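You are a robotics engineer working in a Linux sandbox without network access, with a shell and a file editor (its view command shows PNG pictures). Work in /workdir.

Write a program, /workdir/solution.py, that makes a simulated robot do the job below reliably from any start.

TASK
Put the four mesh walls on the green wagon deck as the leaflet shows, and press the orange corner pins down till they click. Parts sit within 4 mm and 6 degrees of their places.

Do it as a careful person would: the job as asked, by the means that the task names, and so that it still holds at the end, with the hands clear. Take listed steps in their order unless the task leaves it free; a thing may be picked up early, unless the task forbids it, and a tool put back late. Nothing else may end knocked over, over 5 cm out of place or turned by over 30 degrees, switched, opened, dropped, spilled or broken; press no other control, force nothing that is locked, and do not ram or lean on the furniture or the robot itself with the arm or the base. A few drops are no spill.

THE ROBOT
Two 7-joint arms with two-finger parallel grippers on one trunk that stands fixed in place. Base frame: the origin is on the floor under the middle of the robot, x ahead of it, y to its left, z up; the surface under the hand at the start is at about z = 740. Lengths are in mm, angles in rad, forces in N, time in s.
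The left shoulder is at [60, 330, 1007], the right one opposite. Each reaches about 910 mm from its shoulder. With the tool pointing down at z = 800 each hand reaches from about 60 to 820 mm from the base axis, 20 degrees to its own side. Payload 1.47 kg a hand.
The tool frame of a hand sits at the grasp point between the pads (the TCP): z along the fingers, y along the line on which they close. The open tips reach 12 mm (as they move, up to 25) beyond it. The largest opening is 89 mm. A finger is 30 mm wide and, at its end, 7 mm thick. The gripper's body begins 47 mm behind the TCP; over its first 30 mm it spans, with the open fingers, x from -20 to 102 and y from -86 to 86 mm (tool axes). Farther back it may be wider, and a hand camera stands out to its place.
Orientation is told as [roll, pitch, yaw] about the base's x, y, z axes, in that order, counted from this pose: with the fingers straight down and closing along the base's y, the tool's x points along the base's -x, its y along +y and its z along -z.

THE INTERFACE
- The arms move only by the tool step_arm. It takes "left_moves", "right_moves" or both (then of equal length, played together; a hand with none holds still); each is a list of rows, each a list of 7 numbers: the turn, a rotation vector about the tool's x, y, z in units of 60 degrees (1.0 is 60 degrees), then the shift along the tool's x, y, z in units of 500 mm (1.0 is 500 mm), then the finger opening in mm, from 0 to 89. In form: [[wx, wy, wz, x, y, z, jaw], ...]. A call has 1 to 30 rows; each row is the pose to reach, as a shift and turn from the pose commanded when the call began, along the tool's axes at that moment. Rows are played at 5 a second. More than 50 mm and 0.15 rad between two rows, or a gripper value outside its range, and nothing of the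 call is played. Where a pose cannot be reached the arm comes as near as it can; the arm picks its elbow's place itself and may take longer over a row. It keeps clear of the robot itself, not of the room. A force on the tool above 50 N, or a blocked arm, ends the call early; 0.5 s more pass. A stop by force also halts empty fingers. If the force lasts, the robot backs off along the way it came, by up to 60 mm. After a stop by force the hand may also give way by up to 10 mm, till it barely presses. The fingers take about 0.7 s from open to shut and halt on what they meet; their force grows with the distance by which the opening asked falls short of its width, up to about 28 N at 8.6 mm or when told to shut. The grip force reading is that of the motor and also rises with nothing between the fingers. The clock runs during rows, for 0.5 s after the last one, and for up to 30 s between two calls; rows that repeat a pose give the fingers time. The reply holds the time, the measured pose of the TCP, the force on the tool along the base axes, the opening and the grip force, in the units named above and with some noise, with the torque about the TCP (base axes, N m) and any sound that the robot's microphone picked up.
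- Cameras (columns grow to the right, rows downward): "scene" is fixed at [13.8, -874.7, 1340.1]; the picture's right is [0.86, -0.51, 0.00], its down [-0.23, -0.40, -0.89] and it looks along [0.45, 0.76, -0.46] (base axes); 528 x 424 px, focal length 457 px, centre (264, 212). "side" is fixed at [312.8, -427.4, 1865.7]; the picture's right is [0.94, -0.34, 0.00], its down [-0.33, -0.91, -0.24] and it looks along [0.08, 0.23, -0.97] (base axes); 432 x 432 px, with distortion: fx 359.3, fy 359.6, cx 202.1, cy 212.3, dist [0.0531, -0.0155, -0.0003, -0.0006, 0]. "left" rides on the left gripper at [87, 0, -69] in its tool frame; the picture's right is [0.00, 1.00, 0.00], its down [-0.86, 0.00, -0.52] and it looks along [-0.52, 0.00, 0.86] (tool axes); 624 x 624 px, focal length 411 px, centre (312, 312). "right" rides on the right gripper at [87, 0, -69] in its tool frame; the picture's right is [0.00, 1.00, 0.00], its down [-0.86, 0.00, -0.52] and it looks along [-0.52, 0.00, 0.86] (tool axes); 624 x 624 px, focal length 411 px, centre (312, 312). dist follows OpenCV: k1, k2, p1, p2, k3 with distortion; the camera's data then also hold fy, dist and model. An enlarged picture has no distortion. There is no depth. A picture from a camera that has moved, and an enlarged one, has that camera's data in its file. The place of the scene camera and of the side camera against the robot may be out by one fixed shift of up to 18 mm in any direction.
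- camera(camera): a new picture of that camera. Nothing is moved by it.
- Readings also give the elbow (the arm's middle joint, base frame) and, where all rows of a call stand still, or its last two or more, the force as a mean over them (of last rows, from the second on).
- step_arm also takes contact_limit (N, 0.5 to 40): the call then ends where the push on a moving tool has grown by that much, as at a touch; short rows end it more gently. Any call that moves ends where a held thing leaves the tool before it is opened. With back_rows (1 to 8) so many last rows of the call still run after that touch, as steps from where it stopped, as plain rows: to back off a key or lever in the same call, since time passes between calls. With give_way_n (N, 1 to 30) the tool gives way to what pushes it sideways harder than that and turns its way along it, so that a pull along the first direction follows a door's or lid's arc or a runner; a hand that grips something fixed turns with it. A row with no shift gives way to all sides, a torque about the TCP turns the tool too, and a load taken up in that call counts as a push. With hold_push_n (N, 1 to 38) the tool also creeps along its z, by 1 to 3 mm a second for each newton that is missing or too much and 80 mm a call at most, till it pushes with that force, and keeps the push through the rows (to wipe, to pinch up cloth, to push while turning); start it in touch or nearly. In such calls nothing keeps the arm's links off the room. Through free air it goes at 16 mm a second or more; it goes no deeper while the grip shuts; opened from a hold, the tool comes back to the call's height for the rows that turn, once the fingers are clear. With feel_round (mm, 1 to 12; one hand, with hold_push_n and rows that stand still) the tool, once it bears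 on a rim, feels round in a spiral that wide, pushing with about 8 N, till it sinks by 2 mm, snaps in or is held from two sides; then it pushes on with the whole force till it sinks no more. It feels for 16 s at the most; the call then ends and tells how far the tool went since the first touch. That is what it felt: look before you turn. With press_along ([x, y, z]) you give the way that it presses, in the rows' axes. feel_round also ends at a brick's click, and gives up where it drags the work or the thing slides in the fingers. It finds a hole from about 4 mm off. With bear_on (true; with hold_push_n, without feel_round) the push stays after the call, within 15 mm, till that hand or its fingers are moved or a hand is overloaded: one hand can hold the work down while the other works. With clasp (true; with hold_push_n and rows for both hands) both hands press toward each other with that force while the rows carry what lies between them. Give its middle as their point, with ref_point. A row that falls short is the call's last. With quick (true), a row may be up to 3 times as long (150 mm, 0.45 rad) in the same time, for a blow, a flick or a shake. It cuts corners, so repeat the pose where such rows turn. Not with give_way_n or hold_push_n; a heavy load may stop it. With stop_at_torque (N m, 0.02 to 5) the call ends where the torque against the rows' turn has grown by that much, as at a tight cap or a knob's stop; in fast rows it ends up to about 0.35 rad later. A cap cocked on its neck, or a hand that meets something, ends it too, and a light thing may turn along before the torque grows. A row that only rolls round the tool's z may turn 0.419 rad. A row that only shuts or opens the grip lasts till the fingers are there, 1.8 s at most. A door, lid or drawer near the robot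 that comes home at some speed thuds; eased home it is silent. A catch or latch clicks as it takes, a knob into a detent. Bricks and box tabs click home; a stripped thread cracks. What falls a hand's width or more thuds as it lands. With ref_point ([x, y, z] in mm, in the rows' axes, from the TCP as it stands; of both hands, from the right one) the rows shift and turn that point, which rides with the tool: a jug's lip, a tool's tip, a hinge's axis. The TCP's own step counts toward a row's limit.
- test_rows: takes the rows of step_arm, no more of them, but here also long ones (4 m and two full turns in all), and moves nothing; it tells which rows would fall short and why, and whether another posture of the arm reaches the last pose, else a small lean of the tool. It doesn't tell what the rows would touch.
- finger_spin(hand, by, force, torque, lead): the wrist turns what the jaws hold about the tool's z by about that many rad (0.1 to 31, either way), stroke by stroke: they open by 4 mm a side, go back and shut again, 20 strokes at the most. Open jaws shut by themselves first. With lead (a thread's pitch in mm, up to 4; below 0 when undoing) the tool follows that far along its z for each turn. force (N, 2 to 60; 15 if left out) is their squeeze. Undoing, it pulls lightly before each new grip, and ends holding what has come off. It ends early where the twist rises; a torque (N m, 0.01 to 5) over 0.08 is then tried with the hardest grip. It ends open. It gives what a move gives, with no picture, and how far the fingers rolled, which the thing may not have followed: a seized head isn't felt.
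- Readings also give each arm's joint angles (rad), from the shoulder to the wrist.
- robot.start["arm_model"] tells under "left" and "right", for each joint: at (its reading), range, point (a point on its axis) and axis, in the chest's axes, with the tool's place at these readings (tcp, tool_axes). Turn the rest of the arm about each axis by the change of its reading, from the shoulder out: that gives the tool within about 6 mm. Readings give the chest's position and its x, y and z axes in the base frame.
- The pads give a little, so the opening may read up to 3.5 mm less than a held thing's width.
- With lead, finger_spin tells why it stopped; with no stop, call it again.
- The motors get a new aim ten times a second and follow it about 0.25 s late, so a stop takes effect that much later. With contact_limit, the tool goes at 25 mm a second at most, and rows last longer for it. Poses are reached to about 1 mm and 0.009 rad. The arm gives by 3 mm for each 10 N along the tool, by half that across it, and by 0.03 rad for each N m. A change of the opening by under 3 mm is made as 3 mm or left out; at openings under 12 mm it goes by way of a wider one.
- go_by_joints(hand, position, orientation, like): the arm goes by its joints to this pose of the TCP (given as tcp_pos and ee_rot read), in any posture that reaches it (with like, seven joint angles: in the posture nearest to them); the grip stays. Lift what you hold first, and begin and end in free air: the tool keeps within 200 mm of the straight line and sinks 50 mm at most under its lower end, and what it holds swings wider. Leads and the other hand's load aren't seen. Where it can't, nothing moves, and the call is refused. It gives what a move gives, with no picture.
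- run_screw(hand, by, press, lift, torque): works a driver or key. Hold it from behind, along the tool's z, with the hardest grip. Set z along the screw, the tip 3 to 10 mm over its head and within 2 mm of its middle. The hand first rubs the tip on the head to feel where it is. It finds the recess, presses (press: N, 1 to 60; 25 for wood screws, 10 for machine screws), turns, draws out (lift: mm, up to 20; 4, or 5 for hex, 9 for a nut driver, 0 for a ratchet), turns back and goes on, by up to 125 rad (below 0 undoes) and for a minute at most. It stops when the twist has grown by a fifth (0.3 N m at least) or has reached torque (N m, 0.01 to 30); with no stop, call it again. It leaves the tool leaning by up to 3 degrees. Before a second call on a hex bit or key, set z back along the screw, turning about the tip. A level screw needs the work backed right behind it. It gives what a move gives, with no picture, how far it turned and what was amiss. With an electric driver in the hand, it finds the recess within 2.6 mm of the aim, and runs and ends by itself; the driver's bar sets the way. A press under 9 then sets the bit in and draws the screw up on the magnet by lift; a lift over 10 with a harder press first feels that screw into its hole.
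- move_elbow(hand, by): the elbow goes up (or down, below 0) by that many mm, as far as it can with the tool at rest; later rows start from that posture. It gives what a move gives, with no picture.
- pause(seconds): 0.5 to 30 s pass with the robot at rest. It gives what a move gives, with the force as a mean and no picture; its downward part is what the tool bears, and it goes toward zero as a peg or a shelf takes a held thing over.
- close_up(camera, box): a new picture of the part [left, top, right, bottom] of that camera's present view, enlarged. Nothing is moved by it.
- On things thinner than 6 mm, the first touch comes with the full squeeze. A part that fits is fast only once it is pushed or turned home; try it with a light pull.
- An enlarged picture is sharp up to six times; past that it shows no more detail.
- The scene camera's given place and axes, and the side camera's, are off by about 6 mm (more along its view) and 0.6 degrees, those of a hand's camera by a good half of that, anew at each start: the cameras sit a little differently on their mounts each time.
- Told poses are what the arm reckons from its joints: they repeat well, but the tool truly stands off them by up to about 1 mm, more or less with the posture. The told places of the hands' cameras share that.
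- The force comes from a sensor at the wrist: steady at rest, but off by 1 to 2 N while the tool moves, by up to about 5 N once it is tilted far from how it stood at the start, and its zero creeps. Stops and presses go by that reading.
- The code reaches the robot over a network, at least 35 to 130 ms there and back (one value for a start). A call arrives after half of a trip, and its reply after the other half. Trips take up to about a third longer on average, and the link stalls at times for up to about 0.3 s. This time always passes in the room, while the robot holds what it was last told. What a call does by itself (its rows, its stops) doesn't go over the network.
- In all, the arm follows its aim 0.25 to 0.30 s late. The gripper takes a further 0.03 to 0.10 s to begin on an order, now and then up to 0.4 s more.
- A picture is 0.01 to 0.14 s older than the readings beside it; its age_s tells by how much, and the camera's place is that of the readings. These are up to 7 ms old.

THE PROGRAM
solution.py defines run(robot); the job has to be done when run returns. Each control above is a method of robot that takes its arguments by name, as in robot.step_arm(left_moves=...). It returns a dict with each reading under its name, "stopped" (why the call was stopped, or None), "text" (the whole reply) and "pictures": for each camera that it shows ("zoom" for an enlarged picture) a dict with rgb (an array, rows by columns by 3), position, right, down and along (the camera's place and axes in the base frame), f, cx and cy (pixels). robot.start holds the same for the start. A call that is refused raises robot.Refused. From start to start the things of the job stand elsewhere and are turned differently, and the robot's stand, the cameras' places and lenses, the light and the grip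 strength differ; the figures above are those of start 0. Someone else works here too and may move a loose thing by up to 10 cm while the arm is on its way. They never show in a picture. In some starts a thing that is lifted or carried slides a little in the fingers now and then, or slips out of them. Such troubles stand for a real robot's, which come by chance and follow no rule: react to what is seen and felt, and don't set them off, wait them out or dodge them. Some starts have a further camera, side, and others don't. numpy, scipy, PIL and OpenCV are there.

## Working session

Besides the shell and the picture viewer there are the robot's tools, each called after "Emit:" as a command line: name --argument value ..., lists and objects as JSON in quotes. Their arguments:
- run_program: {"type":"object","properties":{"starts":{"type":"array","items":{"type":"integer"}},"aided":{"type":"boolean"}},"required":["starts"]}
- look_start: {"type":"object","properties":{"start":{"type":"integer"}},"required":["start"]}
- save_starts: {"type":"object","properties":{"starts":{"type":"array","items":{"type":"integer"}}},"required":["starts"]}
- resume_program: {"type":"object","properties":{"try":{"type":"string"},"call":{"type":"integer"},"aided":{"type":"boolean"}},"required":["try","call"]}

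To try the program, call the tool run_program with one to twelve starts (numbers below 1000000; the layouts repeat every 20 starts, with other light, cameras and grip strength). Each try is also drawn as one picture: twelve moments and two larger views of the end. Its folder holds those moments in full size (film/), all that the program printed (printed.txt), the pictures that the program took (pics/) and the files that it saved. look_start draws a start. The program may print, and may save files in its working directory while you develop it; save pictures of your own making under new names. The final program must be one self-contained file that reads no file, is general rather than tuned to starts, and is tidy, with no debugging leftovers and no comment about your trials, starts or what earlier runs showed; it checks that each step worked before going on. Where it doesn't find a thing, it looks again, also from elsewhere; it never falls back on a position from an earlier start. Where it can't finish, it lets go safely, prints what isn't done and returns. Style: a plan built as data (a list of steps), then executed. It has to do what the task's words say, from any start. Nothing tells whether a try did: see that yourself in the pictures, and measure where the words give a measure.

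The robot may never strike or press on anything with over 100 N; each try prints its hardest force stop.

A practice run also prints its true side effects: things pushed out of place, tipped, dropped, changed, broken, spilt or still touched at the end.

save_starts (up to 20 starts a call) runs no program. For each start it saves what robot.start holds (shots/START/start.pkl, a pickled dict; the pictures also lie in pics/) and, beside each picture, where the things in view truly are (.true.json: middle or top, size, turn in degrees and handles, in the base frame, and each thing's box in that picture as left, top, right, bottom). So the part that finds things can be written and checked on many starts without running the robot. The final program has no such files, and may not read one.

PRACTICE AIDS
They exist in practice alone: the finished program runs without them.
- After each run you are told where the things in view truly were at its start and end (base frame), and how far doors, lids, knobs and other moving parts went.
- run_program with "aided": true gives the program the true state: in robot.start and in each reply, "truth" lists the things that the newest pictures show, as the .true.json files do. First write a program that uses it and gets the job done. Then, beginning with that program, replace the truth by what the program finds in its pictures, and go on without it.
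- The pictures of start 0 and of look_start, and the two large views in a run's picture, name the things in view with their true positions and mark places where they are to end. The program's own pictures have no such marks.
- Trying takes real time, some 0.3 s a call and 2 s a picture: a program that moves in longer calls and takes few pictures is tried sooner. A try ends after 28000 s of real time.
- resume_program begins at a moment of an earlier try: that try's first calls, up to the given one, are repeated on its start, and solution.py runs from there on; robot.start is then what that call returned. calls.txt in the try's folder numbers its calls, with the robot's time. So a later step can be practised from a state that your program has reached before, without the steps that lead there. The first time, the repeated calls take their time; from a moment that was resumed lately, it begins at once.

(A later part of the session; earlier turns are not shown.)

View /workdir/runs/074_start211/film.png

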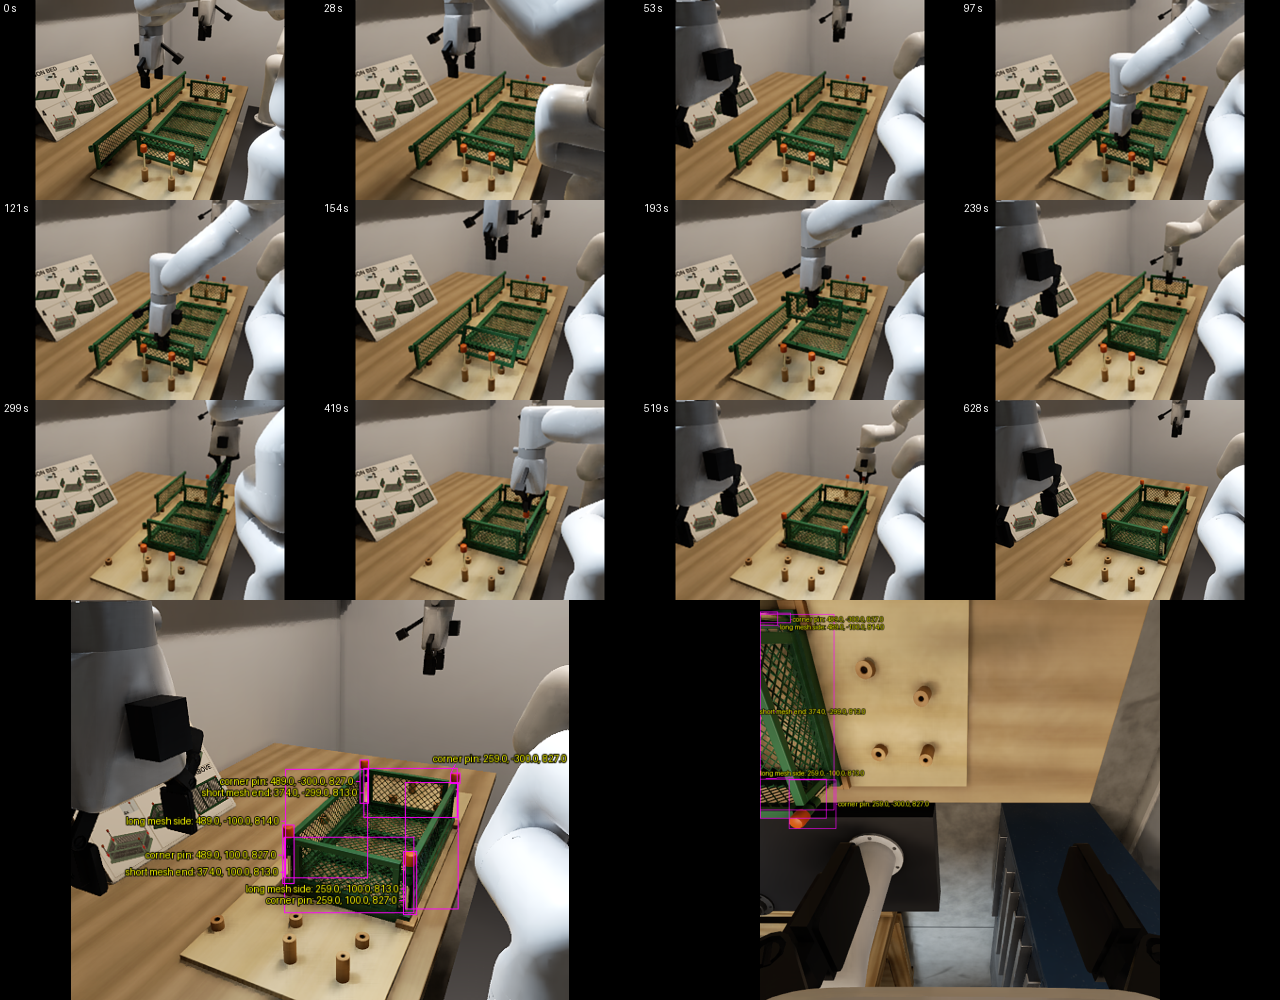

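```bash
cd /workdir && sed -n 1,420p core.py
```

```text
"""Stand the four mesh walls on the wagon deck and lock them with the four corner pins.

The hand cameras find the deck by its holes, the walls by their eyes and the pins by their heads.
The job is then planned as a list of steps; each step looks, acts and looks again until its part
is seen in its place. A part that falls is searched for and picked up as it lies. Lengths are
in mm, angles in rad and forces in N; points are in the base frame unless told otherwise.
"""
from contextlib import suppress
from dataclasses import dataclass
from itertools import product

import cv2
import numpy as np
from scipy import ndimage
from scipy.optimize import least_squares
from scipy.signal import fftconvolve
from scipy.spatial import cKDTree
from scipy.spatial.transform import Rotation

AHEAD, LEFT, UP = np.eye(3)
QUARTER = np.pi / 2

# The robot. Places are the left arm's; the right arm's are mirrored.
TABLE_Z = 740
SHOULDER, SHOULDER_BERTH = np.array([60.0, 330.0, 1007.0]), 190
WRIST, WRIST_REACH = np.array([0.0, 0.0, -298.0]), (250, 700)
CAMERA_PLACE = np.array([87.0, 0.0, -69.0])
CAMERA_AXES = np.array([[0, 1, 0], [-0.856, 0, -0.517], [-0.517, 0, 0.856]]).T
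CAMERA_FOCAL, CAMERA_SIZE = 411, 624
MOUNT_FREEDOM = [4, 4, 4, 0.007, 0.007, 0.007]
SHUT_TIPS = 24
PARK = np.array([380.0, 520.0, 1100.0])
EASY_POSTURE = [-0.5, -0.4, 0.0, 2.1, 0.0, 1.43, -0.5]

# The room that a hand takes on its way in, as blocks of (least x, most x, most y, most z) in the tool's frame.
HAND_BLOCKS = np.array([(-15, 15, 23, 24), (-15, 15, 30, 0), (-13, 13, 52, -25), (-13, 13, 70, -42),
                        (-28, 28, 52, -45), (0, 108, 13, -65), (-56, 38, 40, -82)])
HAND_CORNERS = [(x, side * y, z) for *span, y, z in HAND_BLOCKS for x in span for side in (-1, 1)]

# The kit. The deck's own frame lies in the middle of its top face, with y along the long sides.
DECK_ABOVE_TABLE, DECK_ABOVE_BOARD = 32, 20
CORNERS = [(x, y, 0) for x in (-115, 115) for y in (-200, 200)]
PEG_HOLES = [(i * x, j * y, 0) for x, y in ((115, 130), (62.5, 200)) for i in (-1, 1) for j in (-1, 1)]
HOLES = np.array(CORNERS + PEG_HOLES, float)
HOLE_RADII = [3.5] * len(CORNERS) + [4.5] * len(PEG_HOLES)
DECK_BARS = ([((x - 12, -212, -20), (x + 12, 212, 2)) for x in (-115, 115)]
             + [((-125, y - 12, -20), (125, y + 12, 2)) for y in (-200, -70, 70, 200)])
WALL_HEIGHT, BAR = 100, 12
PEG_LENGTH, PEG_RADIUS = 17, 3.5
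EYE_HEIGHT, EYE_RADII = 18, (5.0, 7.4)
PIN_LENGTH, SHAFT_WIDTH, HEAD_WIDTH, HEAD_HEIGHT = 134, 6, 20, 22
HEAD_SEEN_BELOW_TOP = 9
HOLDER_RADIUS, PIN_HOLDER_HEIGHT = 11, 45
LEAN_IN_HOLE, LEAN_ON_RIM = 0.2, 0.65

# The way of working. Heights are counted from the deck.
GRIP_DEPTH, GRIP_OPENING = 14, 32
CARRY_HEIGHT, TURNING_HEIGHT, LOOK_HEIGHT = 268, 390, 320
SHOWING_PLACE = np.array([420.0, 50.0, 1070.0])
PASSING_PLACE = np.array([360.0, -130.0, 1110.0])
FEELING_PATTERN = [(0, 0), (0, 0), (2.5, 0), (-2.5, 0), (1.2, 2.2), (-1.2, -2.2), (-1.2, 2.2), (1.2, -2.2),
                   (5, 0), (-5, 0)]
PRESS_FORCE = 36
DECK_FREEDOM = [20, 20, 20, 0.1]
ATTEMPTS = 10

# Camera stations of the left hand as (place, heading, lean).
DECK_SEARCH = [((400, 30, 1170), 0, 0.45), ((400, 250, 1170), 0, 0.45), ((560, 120, 1130), 0, 0.45),
               ((420, 150, 1170), 0, 0.0)]
SURVEY_FROM_DECK = [((-20, 30, 360), 0, 0.45), ((130, 0, 320), 0, 0.0), ((40, -60, 400), -QUARTER, 0.0),
                    ((150, 290, 390), 0, 0.0), ((70, 340, 400), 0, 0.45), ((60, 230, 390), QUARTER, 0.0),
                    ((-10, 130, 320), QUARTER, 0.25)]


class Trouble(Exception):
    """Something did not go as planned; the text says what."""


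# ---------------------------------------------------------------- geometry

def unit(vectors):
    return vectors / np.linalg.norm(vectors, axis=-1, keepdims=True)


def distance(points, point):
    return np.linalg.norm(points - point, axis=-1)


def turned(rotation_vector):
    return Rotation.from_rotvec(rotation_vector).as_matrix()


def level_direction(heading):
    return np.array([np.cos(heading), np.sin(heading), 0.0])


def facing(heading, lean=0.0):
    """Tool axes with the fingers down and the camera towards heading, leaning out that way."""
    return turned(heading * UP) @ np.diag([1.0, -1.0, -1.0]) @ turned([0, lean, 0])


def upright_along(line, towards):
    """Axes with z down and x level along a line, in the sense nearer to towards."""
    return facing(np.arctan2(line[1], line[0]) + np.pi * (line @ towards < 0))


def level_grid(middle, half, step):
    ticks = np.arange(-half, half + step / 2, step)
    x, y = np.meshgrid(ticks, ticks, indexing="ij")
    return middle + np.stack([x, y, 0 * x], axis=-1)


def box_points(least, most, counts=(2, 2, 2)):
    """Points spread evenly through a box; its corners unless more are asked for."""
    return np.array(list(product(*map(np.linspace, least, most, counts))))


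def beyond(values, margin):
    """The values, each brought nearer to zero by a margin."""
    return values - np.clip(values, -margin, margin)


def peak(values):
    return np.unravel_index(values.argmax(), values.shape)


def cross_rays(rays):
    """The point nearest to some (origin, direction) rays, and by how much the worst one misses it."""
    across = [np.eye(3) - np.outer(direction, direction) for _, direction in rays]
    point = np.linalg.lstsq(sum(across), sum(a @ ray[0] for a, ray in zip(across, rays)), rcond=None)[0]
    return point, max(np.linalg.norm(a @ (point - ray[0])) for a, ray in zip(across, rays))


@dataclass(eq=False)
class Pose:
    """A frame: its place, and its axes as the columns of a matrix."""
    place: np.ndarray
    axes: np.ndarray

    def point(self, own):
        return self.place + np.asarray(own, float) @ self.axes.T

    def own(self, points):
        return (points - self.place) @ self.axes

    def __matmul__(self, inner):
        return Pose(self.point(inner.place), self.axes @ inner.axes)

    def inverse(self):
        return Pose(self.own(0), self.axes.T)

    def moved(self, shift):
        return Pose(self.place + shift, self.axes)

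    def at_height(self, z):
        return self.moved((z - self.place[2]) * UP)

    def spun(self, angle):
        return Pose(self.place, self.axes @ turned(angle * UP))


@dataclass(frozen=True)
class WallKind:
    """A wall's measures. Its own frame lies in the middle of its top, with x along it and z down."""
    length: float
    peg_span: float
    eye_span: float
    eye_drop: float

    def eyes(self):
        return np.array([[end * self.eye_span / 2, 0, self.eye_drop] for end in (-1, 1)])

    def pegs(self):
        return np.array([[end * self.peg_span / 2, 0, WALL_HEIGHT + PEG_LENGTH / 2] for end in (-1, 1)])

    def rods(self):
        """Points along the bars, posts, eyes and pegs, with their rod's direction and half width."""
        post = (self.length - BAR) / 2
        rods = [((-post, 0, z), (post, 0, z), 20, BAR / 2) for z in (BAR / 2, WALL_HEIGHT - BAR / 2)]
        for x, start, length, count, half in ((post, BAR, WALL_HEIGHT - 2 * BAR, 8, BAR / 2),
                                              (self.eye_span / 2, self.eye_drop, EYE_HEIGHT, 4, EYE_RADII[1]),
                                              (self.peg_span / 2, WALL_HEIGHT, PEG_LENGTH, 4, PEG_RADIUS)):
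            rods += [((end, 0, start + 2), (end, 0, start + length - 2), count, half) for end in (-x, x)]
        samples = [(point, unit(np.subtract(last, first)), half)
                   for first, last, count, half in rods for point in np.linspace(first, last, count)]
        return [np.array(column) for column in zip(*samples)]

    def standing(self, eyes):
        """The pose of a wall with its eyes at these places: level, unless one end plainly stands higher."""
        line = eyes[1] - eyes[0]
        axes = upright_along(line, AHEAD + LEFT)
        if abs(line[2]) > PEG_LENGTH / 2:
            axes = axes @ turned(np.arctan(line[2] / (line @ axes[:, 0])) * LEFT)
        return Pose(eyes.mean(axis=0) - self.eye_drop * axes[:, 2], axes)


SHORT_END = WallKind(length=200, peg_span=125, eye_span=230, eye_drop=22)
LONG_SIDE = WallKind(length=370, peg_span=260, eye_span=400, eye_drop=0)
WALL_MIDDLE, WALL_FOOT = WALL_HEIGHT / 2 * UP, WALL_HEIGHT * UP


# ---------------------------------------------------------------- pictures

class View(Pose):
    """A hand camera's picture, with the camera's pose corrected by the error of its mount."""

    def __init__(self, picture, mount):
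        self.rgb = np.asarray(picture["rgb"], np.float32)
        self.told_place = np.array(picture["position"], float)
        self.told_axes = np.array([picture[axis] for axis in ("right", "down", "along")], float).T
        self.focal = picture["f"]
        self.middle = np.array([picture["cx"], picture["cy"]]) - 0.5
        self.remount(mount)

    def remount(self, mount):
        self.place = self.told_place + self.told_axes @ mount[:3]
        self.axes = self.told_axes @ turned(mount[3:])

    def pixel(self, points):
        seen = self.own(points)
        return self.middle + self.focal * seen[..., :2] / np.maximum(seen[..., 2:], 1.0)

    def ray(self, pixel):
        return unit(self.axes @ np.append((pixel - self.middle) / self.focal, 1))

    def on_level(self, pixel, z):
        ray = self.ray(pixel)
        return self.place + ray * (z - self.place[2]) / ray[2]

    def sample(self, image, grid, outside=0.0):
        """An image of this view's size, read where a two-dimensional grid of points shows in it."""
        return cv2.remap(image, self.pixel(grid).astype(np.float32), None, cv2.INTER_LINEAR,
                         borderValue=(outside,) * 3)

    def behind_open_fingers(self):
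        rows, columns = np.indices(self.rgb.shape[:2])
        side, down = np.abs(columns - self.middle[0]) / self.focal, (rows - self.middle[1]) / self.focal
        return (down > 0.62) | ((down > 0.12) & (side > 0.28))

    def within(self, boxes):
        """The pixels that some boxes cover, each given by its corners."""
        covered = np.zeros(self.rgb.shape[:2], np.uint8)
        for corners in boxes:
            if self.own(corners)[:, 2].min() > 1:
                cv2.fillConvexPoly(covered, cv2.convexHull(self.pixel(corners).round().astype(np.int32)), 1)
        return covered > 0

    def shade(self):
        """The colours' logarithms, which shadows merely shift; unknown behind the open fingers."""
        shade = np.log(cv2.GaussianBlur(self.rgb, (0, 0), 0.7) + 12)
        return np.where(self.behind_open_fingers()[..., None], np.nan, shade)


def greenness(rgb):
    red, green, blue = np.moveaxis(rgb, -1, 0)
    return np.clip(((green - np.maximum(red, blue)) / (green + 10) - 0.02) / 0.12, 0, 1)


def orangeness(rgb):
    red, green, blue = np.moveaxis(rgb, -1, 0)
    return (red - 2 * green + blue) / (red + 20) * (red > blue + 10)


def edge_field(view, grid, step):
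    """Edges on a grid as complex numbers: twice their direction, and a size that levels off at 1."""
    shade = cv2.GaussianBlur(np.log(view.sample(view.rgb, grid) + 12), (0, 0), 0.28 / step)
    slope = (np.gradient(shade, axis=0) + 1j * np.gradient(shade, axis=1)) / step
    edges = (slope ** 2).sum(axis=-1)
    return edges / (np.abs(edges) + 0.04)


def outline_match(edges, weight, normal):
    """How fully an outline, given by its weight and its normals, shows at each place."""
    kernel = weight * np.exp(-2j * np.angle(normal)) / weight.sum()
    return np.maximum(fftconvolve(edges, kernel[::-1, ::-1], "same").real, 0)


# ---------------------------------------------------------------- finding the deck

def hole_likeness(view, grid, step):
    """The green paint on a grid, and how much each cell looks like a hole with paint all round."""
    rgb = view.sample(view.rgb, grid)
    paint = np.maximum(rgb[..., 1] - rgb[..., 0], 0)
    soft = cv2.GaussianBlur(paint, (0, 0), 1.0 / step)
    rim = np.array([np.roll(soft, np.round(7 / step * level_direction(angle)[:2]).astype(int), (0, 1))
                    for angle in np.arange(12) * np.pi / 6])
    core = cv2.GaussianBlur(paint, (0, 0), 1.8 / step)
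    return paint, (rim.min(axis=0) - core) / (rim.max(axis=0) + 3)


def match_deck(view):
    """The deck whose pattern of holes shows in the view, or None."""
    best_votes, best = 6.5, None
    for z in TABLE_Z + DECK_ABOVE_TABLE + np.array([0, -25, 25]):
        grid = level_grid(view.on_level(view.middle - [0, 60], z), 450, 1.0)
        likeness = hole_likeness(view, grid, 1.0)[1]
        spots = grid[(likeness == ndimage.maximum_filter(likeness, 15)) & (likeness > 0.25)]
        if len(spots) < 7:
            continue
        tree = cKDTree(spots)
        for yaw in np.radians(np.arange(-90, 90)):
            holes = HOLES @ turned(yaw * UP).T
            middles = (spots[:, None] - holes).reshape(-1, 3)
            misses = tree.query(middles[:, None] + holes, distance_upper_bound=12)[0]
            votes = np.clip(1 - (misses / 12) ** 2, 0, 1).sum(axis=1)
            if votes.max() > best_votes:
                best_votes, best = votes.max(), Pose(middles[votes.argmax()], turned(yaw * UP))
    return best


def spot_hole(view, guess, radius, reach, step=0.3):
    """The pixel of the hole near guess, or None."""
    grid = level_grid(guess, reach + 8, step)
    paint, likeness = hole_likeness(view, grid, step)
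    likeness *= distance(grid, guess) < reach
    if likeness.max() < 0.25:
        return None
    middle = grid[peak(likeness)]
    for _ in range(4):
        away = distance(grid, middle)
        rim = np.median(paint[(away > radius + 1.7) & (away < radius + 3.2)])
        bare = np.clip((0.8 - paint / (rim + 0.01)) / 0.6, 0, 1) * (away < radius + 2)
        if not -2.3 < np.sqrt(bare.sum() / np.pi) * step - radius < 1.2:
            return None
        middle = np.tensordot(bare, grid, 2) / bare.sum()
    return view.pixel(middle)


def fit_deck(views, deck, mount, reach, freedom):
    """Fit the deck's pose and the camera's mount to the holes in some views.

    freedom tells how far each of the mount's six numbers and the deck's x, y, z and yaw may be off.
    Returns the deck, the mount and the number of sightings that agree with them.
    """
    sightings = [(view, index, spot_hole(view, place, HOLE_RADII[index], reach))
                 for view in views for index, place in enumerate(deck.point(HOLES))]
    sightings = [sighting for sighting in sightings if sighting[2] is not None]

    def unpack(scaled):
        change = scaled * freedom
        return Pose(deck.place + change[6:9], turned(change[9] * UP) @ deck.axes), mount + change[:6]

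    def misses(scaled):
        new_deck, new_mount = unpack(scaled)
        for view in views:
            view.remount(new_mount)
        holes = new_deck.point(HOLES)
        return np.array([view.pixel(holes[index]) - pixel for view, index, pixel in sightings]).reshape(-1, 2)

    scaled = least_squares(lambda s: np.append(2 * misses(s), s), np.zeros(10), loss="soft_l1").x
    return *unpack(scaled), int((distance(misses(scaled), 0) < 2).sum())


# ---------------------------------------------------------------- finding the parts

def seen_in(views, images, grid):
    """The views' images read on a grid, with nan where a view shows nothing of a point."""
    return np.array([view.sample(image, grid, np.nan) for view, image in zip(views, images)])


def near_line(points, ends, margin):
    share = np.clip((points - ends[0]) @ (ends[1] - ends[0]) / distance(*ends) ** 2, 0, 1)
    return distance(points[..., :2], (ends[0] + share[..., None] * (ends[1] - ends[0]))[..., :2]) < margin


def find_standing_wall(views, deck, kind, known, step=2.0):
    """The rough pose of a standing wall that lies between none of the known pairs of eyes, or None."""
    top = deck.place + WALL_HEIGHT * UP
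    grid = level_grid(top - 0.7 * BAR * UP, 600, step)
    seen = seen_in(views, [np.where(view.behind_open_fingers(), np.nan, greenness(view.rgb)) for view in views], grid)
    palest = np.nan_to_num(seen, nan=1.0).min(axis=0) * (np.isfinite(seen).sum(axis=0) >= 2)
    solid = np.sqrt(palest)  # Glare leaves the paint only faintly green.
    unclaimed = solid * np.prod([~near_line(grid, ends, BAR) for ends in known], axis=0)
    maps, middle_cell = np.dstack([solid, unclaimed]).astype(np.float32), len(solid) // 2
    cells = np.indices(solid.shape).transpose(1, 2, 0) - middle_cell
    past, beside = round((kind.eye_span / 2 + 20) / step), round(25 / step)
    best_score, best = 0.2, None
    for heading in np.radians(np.arange(-90, 90, 1.5)):
        lookup = (cells @ turned(heading * UP)[:2, :2].T + middle_cell).astype(np.float32)
        aligned = cv2.remap(maps, lookup[..., 1], lookup[..., 0], cv2.INTER_LINEAR)
        patch, strip = cv2.blur(aligned[..., 0], (5, 7)), cv2.blur(aligned[..., 1], (9, round(kind.length / step)))
        score = strip - 0.2 * sum(np.roll(patch, sense * past, 0) + np.roll(strip, sense * beside, 1)
                                  for sense in (-1, 1))
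        if score.max() > best_score:
            best_score = score.max()
            best = Pose(top + np.append((lookup[peak(score)] - middle_cell) * step, 0), facing(heading))
    return best


def find_head(views, near, reach, known):
    """The middle of the plainest orange pin head near a point and outside the known boxes, or None."""
    images = [np.where(view.behind_open_fingers() | view.within(known), np.nan,
                       np.clip((orangeness(view.rgb) - 0.1) / 0.1, 0, 1)) for view in views]
    for half, half_height, step in ((reach, 160, 5.0), (24, 24, 1.0)):
        grid = np.array([level_grid(near + height * UP, half, step)
                         for height in np.arange(-half_height, half_height, step)])
        solid = ndimage.gaussian_filter([np.nansum(seen, axis=0) / np.maximum(np.isfinite(seen).sum(axis=0), 3)
                                         for seen in (seen_in(views, images, level) for level in grid)], 7 / step)
        near = grid[peak(solid)]
    return near if solid.max() > 0.35 else None


def spot_eye(view, guess, reach, step=0.25):
    """The pixel of the wall's eye near guess, or None."""
    grid = level_grid(guess, reach + 12, step)
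    edges = edge_field(view, grid, step)
    offset = level_grid(np.zeros(3), 11, step) @ [1, 1j, 0]
    match = np.max([outline_match(edges, sum(np.exp(-8 * (np.abs(offset) - size * radius) ** 2) / radius
                                             for radius in EYE_RADII), offset)
                    for size in np.geomspace(0.86, 1.3, 18)], axis=0)
    away = distance(grid, guess)
    best = peak((match - 0.005 * away) * (away < reach))
    if match[best] < 0.55:
        return None
    crest = np.maximum(match - 0.85 * match[best], 0) * (distance(grid, grid[best]) < 1)
    return view.pixel(np.tensordot(crest, grid, 2) / crest.sum())


def spot_head(view, guess, reach, step=0.25):
    """The pixel of the pin head near guess, or None."""
```

```bash
cd /workdir && sed -n 420,880p core.py
```

```text
    """The pixel of the pin head near guess, or None."""
    grid = level_grid(guess, reach + HEAD_WIDTH, step)
    orange = cv2.GaussianBlur(orangeness(view.sample(view.rgb, grid)), (0, 0), 0.4 / step)
    broad = cv2.GaussianBlur(orange, (0, 0), 4 / step)
    best = peak(np.where(distance(grid, guess) < reach, broad, -1))
    ground = np.median(orange)
    labels = ndimage.label(orange > (broad[best] + ground) / 2)[0]
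    blob = ndimage.binary_fill_holes(labels == labels[best])
    if broad[best] < ground + 0.15 or not 0.5 < blob.sum() * (step / HEAD_WIDTH) ** 2 < 1.7:
        return None
    return view.pixel(grid[blob].mean(axis=0))


# ---------------------------------------------------------------- finding a part in any pose

def fresh_paint(view, known):
    """1 where a view shows solid green, 0 where one of the known boxes accounts for that, else -1."""
    solid = cv2.morphologyEx(cv2.GaussianBlur(greenness(view.rgb), (0, 0), 0.7), cv2.MORPH_OPEN, np.ones((5, 5)))
    return np.minimum(2 * solid - 1, ~view.within(known)) * ~view.behind_open_fingers()


def outline_score(views, kind):
    """A function that tells, for many poses of a wall, how well its rods' outlines lie on the views' edges."""
    points, directions, halves = kind.rods()
    shades = [view.shade() for view in views]

    def score(places, axes):
        total = 0
        for view, shade in zip(views, shades):
            across = unit(np.cross(directions, points - (view.place - places)[:, None] @ axes))
            rim = halves[:, None] * np.where(halves[:, None] == BAR / 2, np.abs(across).sum(-1, keepdims=True), 1)
            for side in (-across, across):
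                grids = [places[:, None] + (points + side * (rim + out)) @ axes.swapaxes(1, 2) for out in (-1, 1)]
                inner, outer = (view.sample(shade, grid, np.nan) for grid in grids)
                contrast, greener = distance(inner, outer), (inner - outer) @ [-1, 1, 0]
                total += np.nansum(contrast / (contrast + 0.5) + greener / (np.abs(greener) + 0.15), axis=1)
        return total / (4 * len(points) * len(views))

    return score


def climb(score, places, axes, kind, strides, chance):
    """Better a crowd of a wall's poses by random steps, the best replacing the worst. Returns the winner."""
    scores, few = score(places, axes), len(places) // 25
    for stride in strides:
        shifts, turns = stride * chance.random((len(places), 1)) * chance.normal(size=(2, len(places), 3))
        new_places, new_axes = places + shifts, axes @ turned(turns / [70, kind.length / 2, kind.length / 2])
        new_scores = score(new_places, new_axes)
        better = new_scores > scores
        order = np.argsort(np.maximum(scores, new_scores))
        for crowd, new in ((places, new_places), (axes, new_axes), (scores, new_scores)):
            crowd[better] = new[better]
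            crowd[order[:few]] = crowd[order[-few:]]
    return scores.max(), Pose(places[scores.argmax()], axes[scores.argmax()])


def fit_wall(views, kind, near, known, step=4.0, draws=60000):
    """The pose of a wall near a point, however it lies, or None. known are the boxes of other green things."""
    grid = np.array([level_grid(near + height * UP, 340, step) for height in np.arange(-160, 160, step)])
    rows = grid.reshape(-1, *grid.shape[2:])
    paint = np.maximum(np.mean([view.sample(fresh_paint(view, known), rows) for view in views], axis=0), 0)
    paint = paint.reshape(grid.shape[:3]).astype(float)
    if not paint.any():
        return None
    lure = np.where(grid[..., 2] < TABLE_Z - BAR, -1, paint + 2 * ndimage.gaussian_filter(paint, 1.5))
    points, chance = kind.rods()[0], np.random.default_rng(0)

    def cover(places, axes):
        x, y, z = np.moveaxis(places[:, None] + points @ axes.swapaxes(1, 2) - grid[0, 0, 0], -1, 0) / step
        return ndimage.map_coordinates(lure, [z, x, y], order=1).mean(axis=1)

    first, second = chance.choice(grid.reshape(-1, 3), (2, draws), p=paint.ravel() ** 3 / (paint ** 3).sum())
    along = unit(second - first + chance.normal(size=(draws, 3)))
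    down = unit(np.cross(along, chance.normal(size=(draws, 3))))
    axes = np.stack([along, np.cross(down, along), down], axis=-1)
    places = (first + second) / 2 + along * chance.normal(0, kind.length / 4, (draws, 1)) - down * BAR / 2
    likely = np.argsort(cover(places, axes))[-300:]
    covered, rough = climb(cover, places[likely], axes[likely], kind, np.geomspace(20, 2, 150), chance)
    outline, slides = outline_score(views, kind), np.outer(np.arange(-120, 121, 3), AHEAD)
    fits = [climb(outline, pose.point(slides), np.tile(pose.axes, (len(slides), 1, 1)), kind,
                  np.geomspace(8, 0.3, 80), chance) for pose in (rough, rough @ Pose(WALL_FOOT, turned(np.pi * AHEAD)))]
    outlined, pose = max(fits, key=lambda fit: fit[0])
    return pose if covered > 0.4 and outlined > 0.15 else None


def fit_pin(views, near, known, draws=30000):
    """The pose of a pin near a point, however it lies, or None. Its shaft shows as a stripe of another hue."""
    head = find_head(views, near, 260, known)
    if head is None:
        return None
    ways = unit(np.random.default_rng(0).normal(size=(draws, 3)))
    ways = ways[(ways[:, 2] < 0.5) & (head[2] + (PIN_LENGTH - HEAD_HEIGHT) * ways[:, 2] > TABLE_Z - SHAFT_WIDTH)]
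    shafts = head + ways[:, None] * np.linspace(0.75 * HEAD_HEIGHT, PIN_LENGTH - HEAD_HEIGHT, 20)[:, None]
    stripes = []
    for view in views:
        hue = view.shade() - 0.9 * view.shade().mean(axis=-1, keepdims=True)
        across = SHAFT_WIDTH * unit(np.cross(ways[:, None], shafts - view.place))
        left, *core, right = (view.sample(hue, shafts + out * across, np.nan) for out in (-0.85, -0.3, 0, 0.3, 0.85))
        stripe = ((np.mean(core, axis=0) - left) * (np.mean(core, axis=0) - right)).sum(axis=-1)
        stripes.append(stripe / (np.abs(stripe) + 0.002) * (1 - view.sample(greenness(view.rgb), shafts)))
    score = np.nansum(stripes, axis=(0, 2)) / np.maximum(np.isfinite(stripes).sum(axis=(0, 2)), 40)
    if not (score > 0.25).any():
        return None
    way = ways[score.argmax()]
    return Pose(head - HEAD_HEIGHT / 2 * way, facing(np.arctan2(way[1], way[0]), np.arccos(-way[2])))


# ---------------------------------------------------------------- seeing what a hand holds

def held_wall_depth(view, tool):
    """How far a held wall's top lies beyond the grasp point, from its bar's width, or None."""
    red, green, _ = np.moveaxis(cv2.GaussianBlur(view.rgb, (0, 0), 1.5), -1, 0)
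    rise = np.gradient((green - red) / (green + 40), axis=1).astype(np.float32)
    edges = rise / (np.abs(rise) + 0.015)
    depths, shifts = np.meshgrid(np.arange(-22, 26, 0.25), np.arange(-1.6, 1.7, 0.1), indexing="ij")
    match = 1.0
    for side in (-1, 1):
        lines = np.broadcast_arrays(np.linspace(45, 78, 40), shifts.reshape(-1, 1) + side * BAR / 2,
                                    depths.reshape(-1, 1) + 2)
        match *= np.maximum(-side * view.sample(edges, tool.point(np.stack(lines, -1))).mean(axis=1), 0)
    return depths.flat[match.argmax()] if match.max() > 0.2 else None


def held_pin_reach(view, tool):
    """How far a held pin's tip lies beyond the grasp point, from its head's lower rim, or None."""
    depths = np.arange(-2, 45, 0.2)
    front = np.stack(np.broadcast_arrays(HEAD_WIDTH / 2, np.linspace(-2, 2, 9)[:, None], depths), -1)
    orange = orangeness(view.sample(view.rgb, tool.point(front)).mean(axis=0))
    fall = ndimage.gaussian_filter1d(-orange, 3, order=1)
    return depths[fall.argmax()] + PIN_LENGTH - HEAD_HEIGHT + 1 if fall.max() > 0.02 else None


def spot_tip(view, guess, step=0.2):
    """The place of a hanging pin's tip near guess and level with it, or None."""
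    sight = unit(guess - view.place)
    across = unit(np.cross(sight, UP))
    flat = level_grid(np.zeros(3), 24, step)
    grid = guess + flat[..., :1] * np.cross(sight, across) + flat[..., 1:2] * across
    edges = edge_field(view, grid, step)
    ahead, aside, _ = np.moveaxis(level_grid(np.zeros(3), 12, step), -1, 0)
    shape = np.abs(aside) < np.interp(-ahead, [-0.7, -0.4, 0.6, 1.9, 2.9], [0, 1, 2, 2.9, 3.05])
    shape = cv2.GaussianBlur(shape.astype(float), (0, 0), 0.25 / step)
    normal = np.gradient(shape, axis=0) + 1j * np.gradient(shape, axis=1)
    stretches = (ahead > -2, (ahead <= -2) & (aside > 0), (ahead <= -2) & (aside < 0))
    match = np.cbrt(np.prod([outline_match(edges, stretch * np.abs(normal), normal) for stretch in stretches], 0))
    match *= distance(flat, 0) < 12
    return view.on_level(view.pixel(grid[peak(match)]), guess[2]) if match.max() > 0.55 else None


# ---------------------------------------------------------------- the hands

class Hand(Pose):
    """One arm with its gripper and camera. It keeps the deck's pose as this arm reckons it."""

    def __init__(self, robot, name):
        self.robot, self.name = robot, name
        self.side = 1 if name == "left" else -1
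        self.mirror = np.array([1, self.side, 1])
        self.inward = -self.side * QUARTER
        self.mount = np.zeros(6)
        self.deck = None
        self.jaw = 89
        self.holding = self.gentle = False
        self.put_back_at = None
        self.read(robot.start)

    def read(self, reply):
        self.place = np.array(reply[f"{self.name}_tcp_pos"], float)
        self.axes = Rotation.from_euler("xyz", reply[f"{self.name}_ee_rot"]).as_matrix() @ np.diag([-1, 1, -1])
        self.force = np.array(reply[f"{self.name}_ft_force"], float)
        self.width = reply[f"{self.name}_grip_width"]
        heard = [line for line in reply.get("text", "").splitlines() if "heard:" in line]
        self.clicked = any(word in line for line in heard for word in ("snap", "click"))

    # Moving

    def shift(self, shift, turn=np.zeros(3), stride=40, rest=1, **options):
        """Shift and turn the tool, both told along the base's axes. Returns whether it was stopped.

        What is held only by the fingertips is moved gently: slower, and eased into and out of the move.
        """
        count = int(np.clip(np.ceil(max(np.linalg.norm(shift) / stride, np.linalg.norm(turn) / 0.13)), 1, 26))
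        paces = np.convolve(np.ones(min(4 * count, 25)), np.ones(5)) if self.gentle else np.ones(count)
        whole = np.append(turn @ self.axes / (np.pi / 3), shift @ self.axes / 500)
        rows = [[*(whole * share).tolist(), self.jaw] for share in [*paces.cumsum() / paces.sum(), *[1] * rest]]
        reply = self.robot.step_arm(**{f"{self.name}_moves": rows}, **options)
        self.read(reply)
        if self.holding and self.width < SHAFT_WIDTH / 2:
            self.holding = False
            raise Trouble("it slipped out of the fingers")
        return bool(reply["stopped"])

    def turn_to(self, axes):
        return Rotation.from_matrix(axes @ self.axes.T).as_rotvec()

    def move(self, pose, **options):
        """Go straight to a pose; a wide turn goes by way of facing ahead, which the wrist can follow."""
        if np.linalg.norm(self.turn_to(pose.axes)) > 2.2:
            if self.shift((pose.place - self.place) / 2, self.turn_to(facing(0)), **options):
                return True
        return self.shift(pose.place - self.place, self.turn_to(pose.axes), **options)

    def travel(self, pose):
        if self.move(pose):
            raise Trouble(f"the {self.name} hand was stopped on its way")

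    def settle(self, pose, lever=np.zeros(3)):
        """Bring the tool, or a point that rides with it, as near to a pose as the joints' play allows."""
        def miss(turn=np.zeros(3)):
            return pose.place - self.place - turned(turn) @ self.axes @ lever

        for _ in range(5):
            askew = np.abs(self.turn_to(pose.axes)).max() > 0.0055
            if not askew and np.abs(miss()).max() < 0.6:
                return
            turn = askew * beyond(self.turn_to(pose.axes), 0.003)
            if self.shift(beyond(miss(turn), 0.25), turn, stride=8, contact_limit=6):
                break
        if np.linalg.norm(miss()) > 2.5:
            raise Trouble(f"the {self.name} hand cannot get to its place")

    def rise_to(self, z):
        if self.place[2] < z - 2:
            self.shift((z - self.place[2]) * UP)

    def set_jaw(self, opening):
        self.jaw, self.holding, self.gentle = opening, False, False
        self.shift(np.zeros(3), rest=3)

    def park(self):
        """Go up and out to the side, into a posture from which the whole kit is in easy reach."""
        self.rise_to(PARK[2] - 30)
        try:
            self.read(self.robot.go_by_joints(hand=self.name, position=(PARK * self.mirror).tolist(),
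                                              orientation=[0, 0, np.pi], like=EASY_POSTURE))
        except self.robot.Refused:
            self.move(Pose(PARK * self.mirror, facing(0)))

    # Looking

    def put_camera(self, place, heading, lean):
        self.jaw = 89
        axes = facing(heading, lean)
        self.travel(Pose(place - axes @ CAMERA_PLACE, axes))

    def put_camera_over(self, point):
        """Look down from above a point, facing so that the wrist is clear of both shoulders and in reach."""
        def strain(heading):
            wrist = (point - 155 * level_direction(heading)) * self.mirror
            own, other = (distance(wrist[:2], SHOULDER[:2] * [1, side]) for side in (1, -1))
            return max(0, 250 - own, 300 - other, own - 560) + 10 * abs(heading - now)

        now = np.arctan2(self.axes[1, 0], self.axes[0, 0])
        height = max(self.deck.place[2] + LOOK_HEIGHT, point[2] + 190)
        self.put_camera(np.append(point[:2], height), min(np.linspace(-QUARTER, QUARTER, 13), key=strain), 0.3)

    def look(self):
        return View(self.robot.camera(camera=self.name)["pictures"][self.name], self.mount)

    def look_closely(self, point, radius):
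        """An enlarged picture of a ball of that radius round a point."""
        seen = (self.own(point) - CAMERA_PLACE) @ CAMERA_AXES
        half = int(np.clip(CAMERA_FOCAL * radius / seen[2], 52, CAMERA_SIZE / 2))
        middle = np.clip(CAMERA_SIZE / 2 + CAMERA_FOCAL * seen[:2] / seen[2], half, CAMERA_SIZE - half).astype(int)
        box = [*(middle - half).tolist(), *(middle + half).tolist()]
        return View(self.robot.close_up(camera=self.name, box=box)["pictures"]["zoom"], self.mount)

    def pinpoint(self, guess, across, spot, reach=32):
        """Where a feature near guess is, by sightings from stations on either side of it, or None."""
        rays = []
        for tried, offset in enumerate((-30, 30, 55, -55)):
            if tried - len(rays) >= 2:
                break
            self.put_camera_over(guess + offset * across)
            view = self.look_closely(guess, reach + 14)
            pixel = spot(view, guess, reach)
            if pixel is None:
                continue
            ray = (view.place, view.ray(pixel))
            for other in rays:
                point, miss = cross_rays([other, ray])
                if miss < 0.7 and distance(other[0], ray[0]) > 45 and abs(point[2] - guess[2]) < 60:
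                    return point
            rays.append(ray)
        return None

    def look_round(self, point, line, length):
        """Pictures from above of the wider surroundings of a stretch of that length along a line."""
        stations = Pose(point, upright_along(line, AHEAD)).at_height(max(self.deck.place[2] + 200, point[2] + 90))
        views = []
        for row, along in enumerate(np.linspace(-0.5, 0.5, 3) * (length + 40)):
            for across in np.array([-130, 0, 130]) * (-1) ** row:
                x, y, z = stations.point([along, across, 0])
                berth = np.sqrt(max(0, SHOULDER_BERTH ** 2 - (abs(y) - SHOULDER[1]) ** 2))
                self.put_camera_over(np.array([max(x, SHOULDER[0] + max(berth, 70)), y, z]))
                views.append(self.look())
        return views

    def look_across(self, point):
        """Pictures from this hand's own side of what the other hand shows at a point."""
        views = []
        for bearing, slant in ((0, 0.7), (-0.45, 0.85), (0, 1.1), (0.45, 0.85)):
            heading = self.inward + bearing
            station = point + 350 * (np.cos(slant) * UP - np.sin(slant) * level_direction(heading))
            self.put_camera(station, heading, slant + 0.4)
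            views.append(self.look())
        return views

    # Handling

    def grasp(self, grip, width, opening, feel=0):
        """Come in along the fingers, the last bit by feel if asked, and grip a part of that width."""
        self.jaw = opening
        self.travel(grip.moved(-60 * grip.axes[:, 2]))
        near = grip.moved(-feel * grip.axes[:, 2])
        if self.move(near, stride=8, contact_limit=6):
            raise Trouble("the fingers met something on their way in")
        self.settle(near)
        if feel:
            self.shift(1.6 * feel * grip.axes[:, 2], stride=3, contact_limit=3)
        self.set_jaw(0)
        if not -4 < self.width - width < 6:
            raise Trouble("the fingers did not close on it")
        self.holding, self.gentle, self.put_back_at = True, feel > 0, Pose(self.place, self.axes)

    def take(self, grip, width, feel=0):
        """Come over a part that stands or lies in the kit, and grip it."""
        self.jaw = GRIP_OPENING
        self.travel(grip.moved(-130 * grip.axes[:, 2]))
        self.grasp(grip, width, GRIP_OPENING, feel)

    def draw_out(self, way):
        """Draw what is held off what it stands in or lies on."""
        if self.shift(30 * way, stride=12, rest=0, contact_limit=14):
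            self.holding = False
            raise Trouble("it is stuck")

    def carry_over(self, pose, height=CARRY_HEIGHT):
        """Lift what is held clear of the kit and carry it over a pose."""
        self.rise_to(self.deck.place[2] + height)
        self.travel(pose.at_height(max(self.deck.place[2] + height, pose.place[2])))

    def clear_of(self, grip):
        """A pose drawn back from a grip in the air and off to this hand's own side."""
        return grip.moved(-65 * grip.axes[:, 2] + 130 * self.side * LEFT)

    def withdraw(self):
        """Let go of what the other hand holds in the air, and get out of its way."""
        self.set_jaw(60)
        clear = self.clear_of(self)
        self.shift(-65 * self.axes[:, 2], stride=20)
        self.move(clear)
        self.park()

    def let_go(self):
        """Open a little and rise clear of the kit."""
        self.set_jaw(min(self.width + 20, 89))
        self.rise_to(self.deck.place[2] + LOOK_HEIGHT - 90)

    def back_off(self):
        """Put back whatever is still held, and let go."""
        if self.holding:
            with suppress(Trouble):
                self.carry_over(self.put_back_at, max(CARRY_HEIGHT, self.place[2] - self.deck.place[2]))
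                self.settle(self.put_back_at.at_height(self.place[2]))
                self.move(self.put_back_at, stride=8, contact_limit=6)
        self.let_go()


# ---------------------------------------------------------------- the parts

@dataclass(frozen=True)
class Grip:
    """The tool's pose in a part's frame. A makeshift grip is taken by feel and changed in the air afterwards."""
    tool: Pose
    awkwardness: float
    makeshift: bool


def bar_grip(along=0, roll=0, bar_z=BAR / 2):
    """A grip on a wall's long bar. Rolled by a quarter turn, the fingers pinch its edges from above the mesh.

    The bottom bar is nearer to the wall's centre of weight, which makes it the better one to pinch.
    """
    pinch = abs(roll) == QUARTER
    axes, depth = turned(roll * AHEAD), -SHUT_TIPS if pinch else GRIP_DEPTH - BAR / 2
    tool = Pose(bar_z * UP + axes @ [along, 0, depth], axes)
    return Grip(tool, abs(along) / 30 + (10 - 4 * bar_z / WALL_HEIGHT if pinch else 12 * abs(roll)), pinch)


def head_grip(below_top=GRIP_DEPTH, pitch=0):
    """A grip on a pin's head. Pitched away from the shaft, the fingers take it with their tips."""
    axes, depth = turned(pitch * LEFT), HEAD_WIDTH / 4 - SHUT_TIPS if pitch else 0
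    return Grip(Pose(below_top * UP + axes @ [0, 0, depth], axes), 3 + below_top / 20 if pitch else 0, pitch != 0)


def is_straight(axes, within=0.035):
    """Whether a frame's z is, near enough, along that of the frame it is told in."""
    return abs(axes[2, 2]) > np.cos(within)


class Part:
    """A loose part: where it was last seen, where it was taken since, and how it sits in the fingers."""

    def __init__(self, pose):
        self.pose, self.taken_to, self.in_hand = pose, None, None
        self.missed_grips = []


class Wall(Part):
    width, middle, spins = BAR, WALL_MIDDLE, (0, np.pi)
    grips = [bar_grip(along, roll, bar_z) for along in range(-60, 61, 5)
             for roll, bar_z in [*product((0, -0.17, 0.17), [BAR / 2]),
                                 *product((-QUARTER, QUARTER), (BAR / 2, WALL_HEIGHT - BAR / 2))]]

    def __init__(self, kind, pose):
        super().__init__(pose)
        self.kind, self.length = kind, kind.length
        self.holders = pose.point(kind.pegs() + (HOLDER_RADIUS - PEG_LENGTH / 2) * UP)

    def eyes(self):
        return self.pose.point(self.kind.eyes())

    def box(self):
        half = self.kind.eye_span / 2 + EYE_RADII[1]
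        return self.pose.point(box_points((-half, -BAR / 2 - 2, -2), (half, BAR / 2 + 2, WALL_HEIGHT + 2)))

    def balls(self):
        """The middles of balls that fill it, and their radius."""
        half = self.kind.eye_span / 2
        return self.pose.point(box_points((-half, 0, BAR / 2), (half, 0, WALL_HEIGHT - BAR / 2), (50, 1, 10))), BAR / 2

    def sight(self, hand, guess):
        """Its pose by its eyes if it stands where it is guessed to, or None."""
        eyes = guess.point(self.kind.eyes())
        for end in np.argsort(distance(eyes, hand.place)):
            eye = hand.pinpoint(eyes[end], guess.axes[:, 1], spot_eye)
            if eye is None or (np.abs((eye - eyes[end]) @ guess.axes) > [25, 5, 30]).any():
                return None
            eyes[end] = eye
        return self.kind.standing(eyes) if abs(distance(*eyes) - self.kind.eye_span) < 3 else None

    def fit(self, views, near, deck, parts):
        """Its pose in some views, however it lies, or None."""
        known = [part.box() for part in parts if isinstance(part, Wall) and part is not self]
        return fit_wall(views, self.kind, near, known + [deck.point(box_points(*bar)) for bar in DECK_BARS])

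    def lift_off(self, hand):
        """A peg that leans in a hole jams, so a wall that may have one there is first set upright on its higher peg."""
        pegs, holes = self.pose.point(self.kind.pegs()), np.vstack([self.holders, hand.deck.point(HOLES)])
        lean = LEAN_ON_RIM if distance(holes[:, None], pegs).min() < PEG_LENGTH else LEAN_IN_HOLE
        if is_straight(self.pose.axes, lean) and not is_straight(self.pose.axes):
            turn = np.cross(UP, self.pose.axes[:, 2])
            hand.shift(np.cross(turn, hand.place - pegs[pegs[:, 2].argmax()]), turn, stride=4, contact_limit=10)
        hand.draw_out(UP)

    def stands_at(self, seat):
        """Whether it was seen upright in a seat, either way round. Heights are seen half as sharply."""
        misses = [(self.eyes()[::way] - seat.point(self.kind.eyes())) * [1, 1, 0.5] for way in (1, -1)]
        return is_straight(self.pose.axes) and distance(np.array(misses), 0).max(axis=1).min() < 3.5
```

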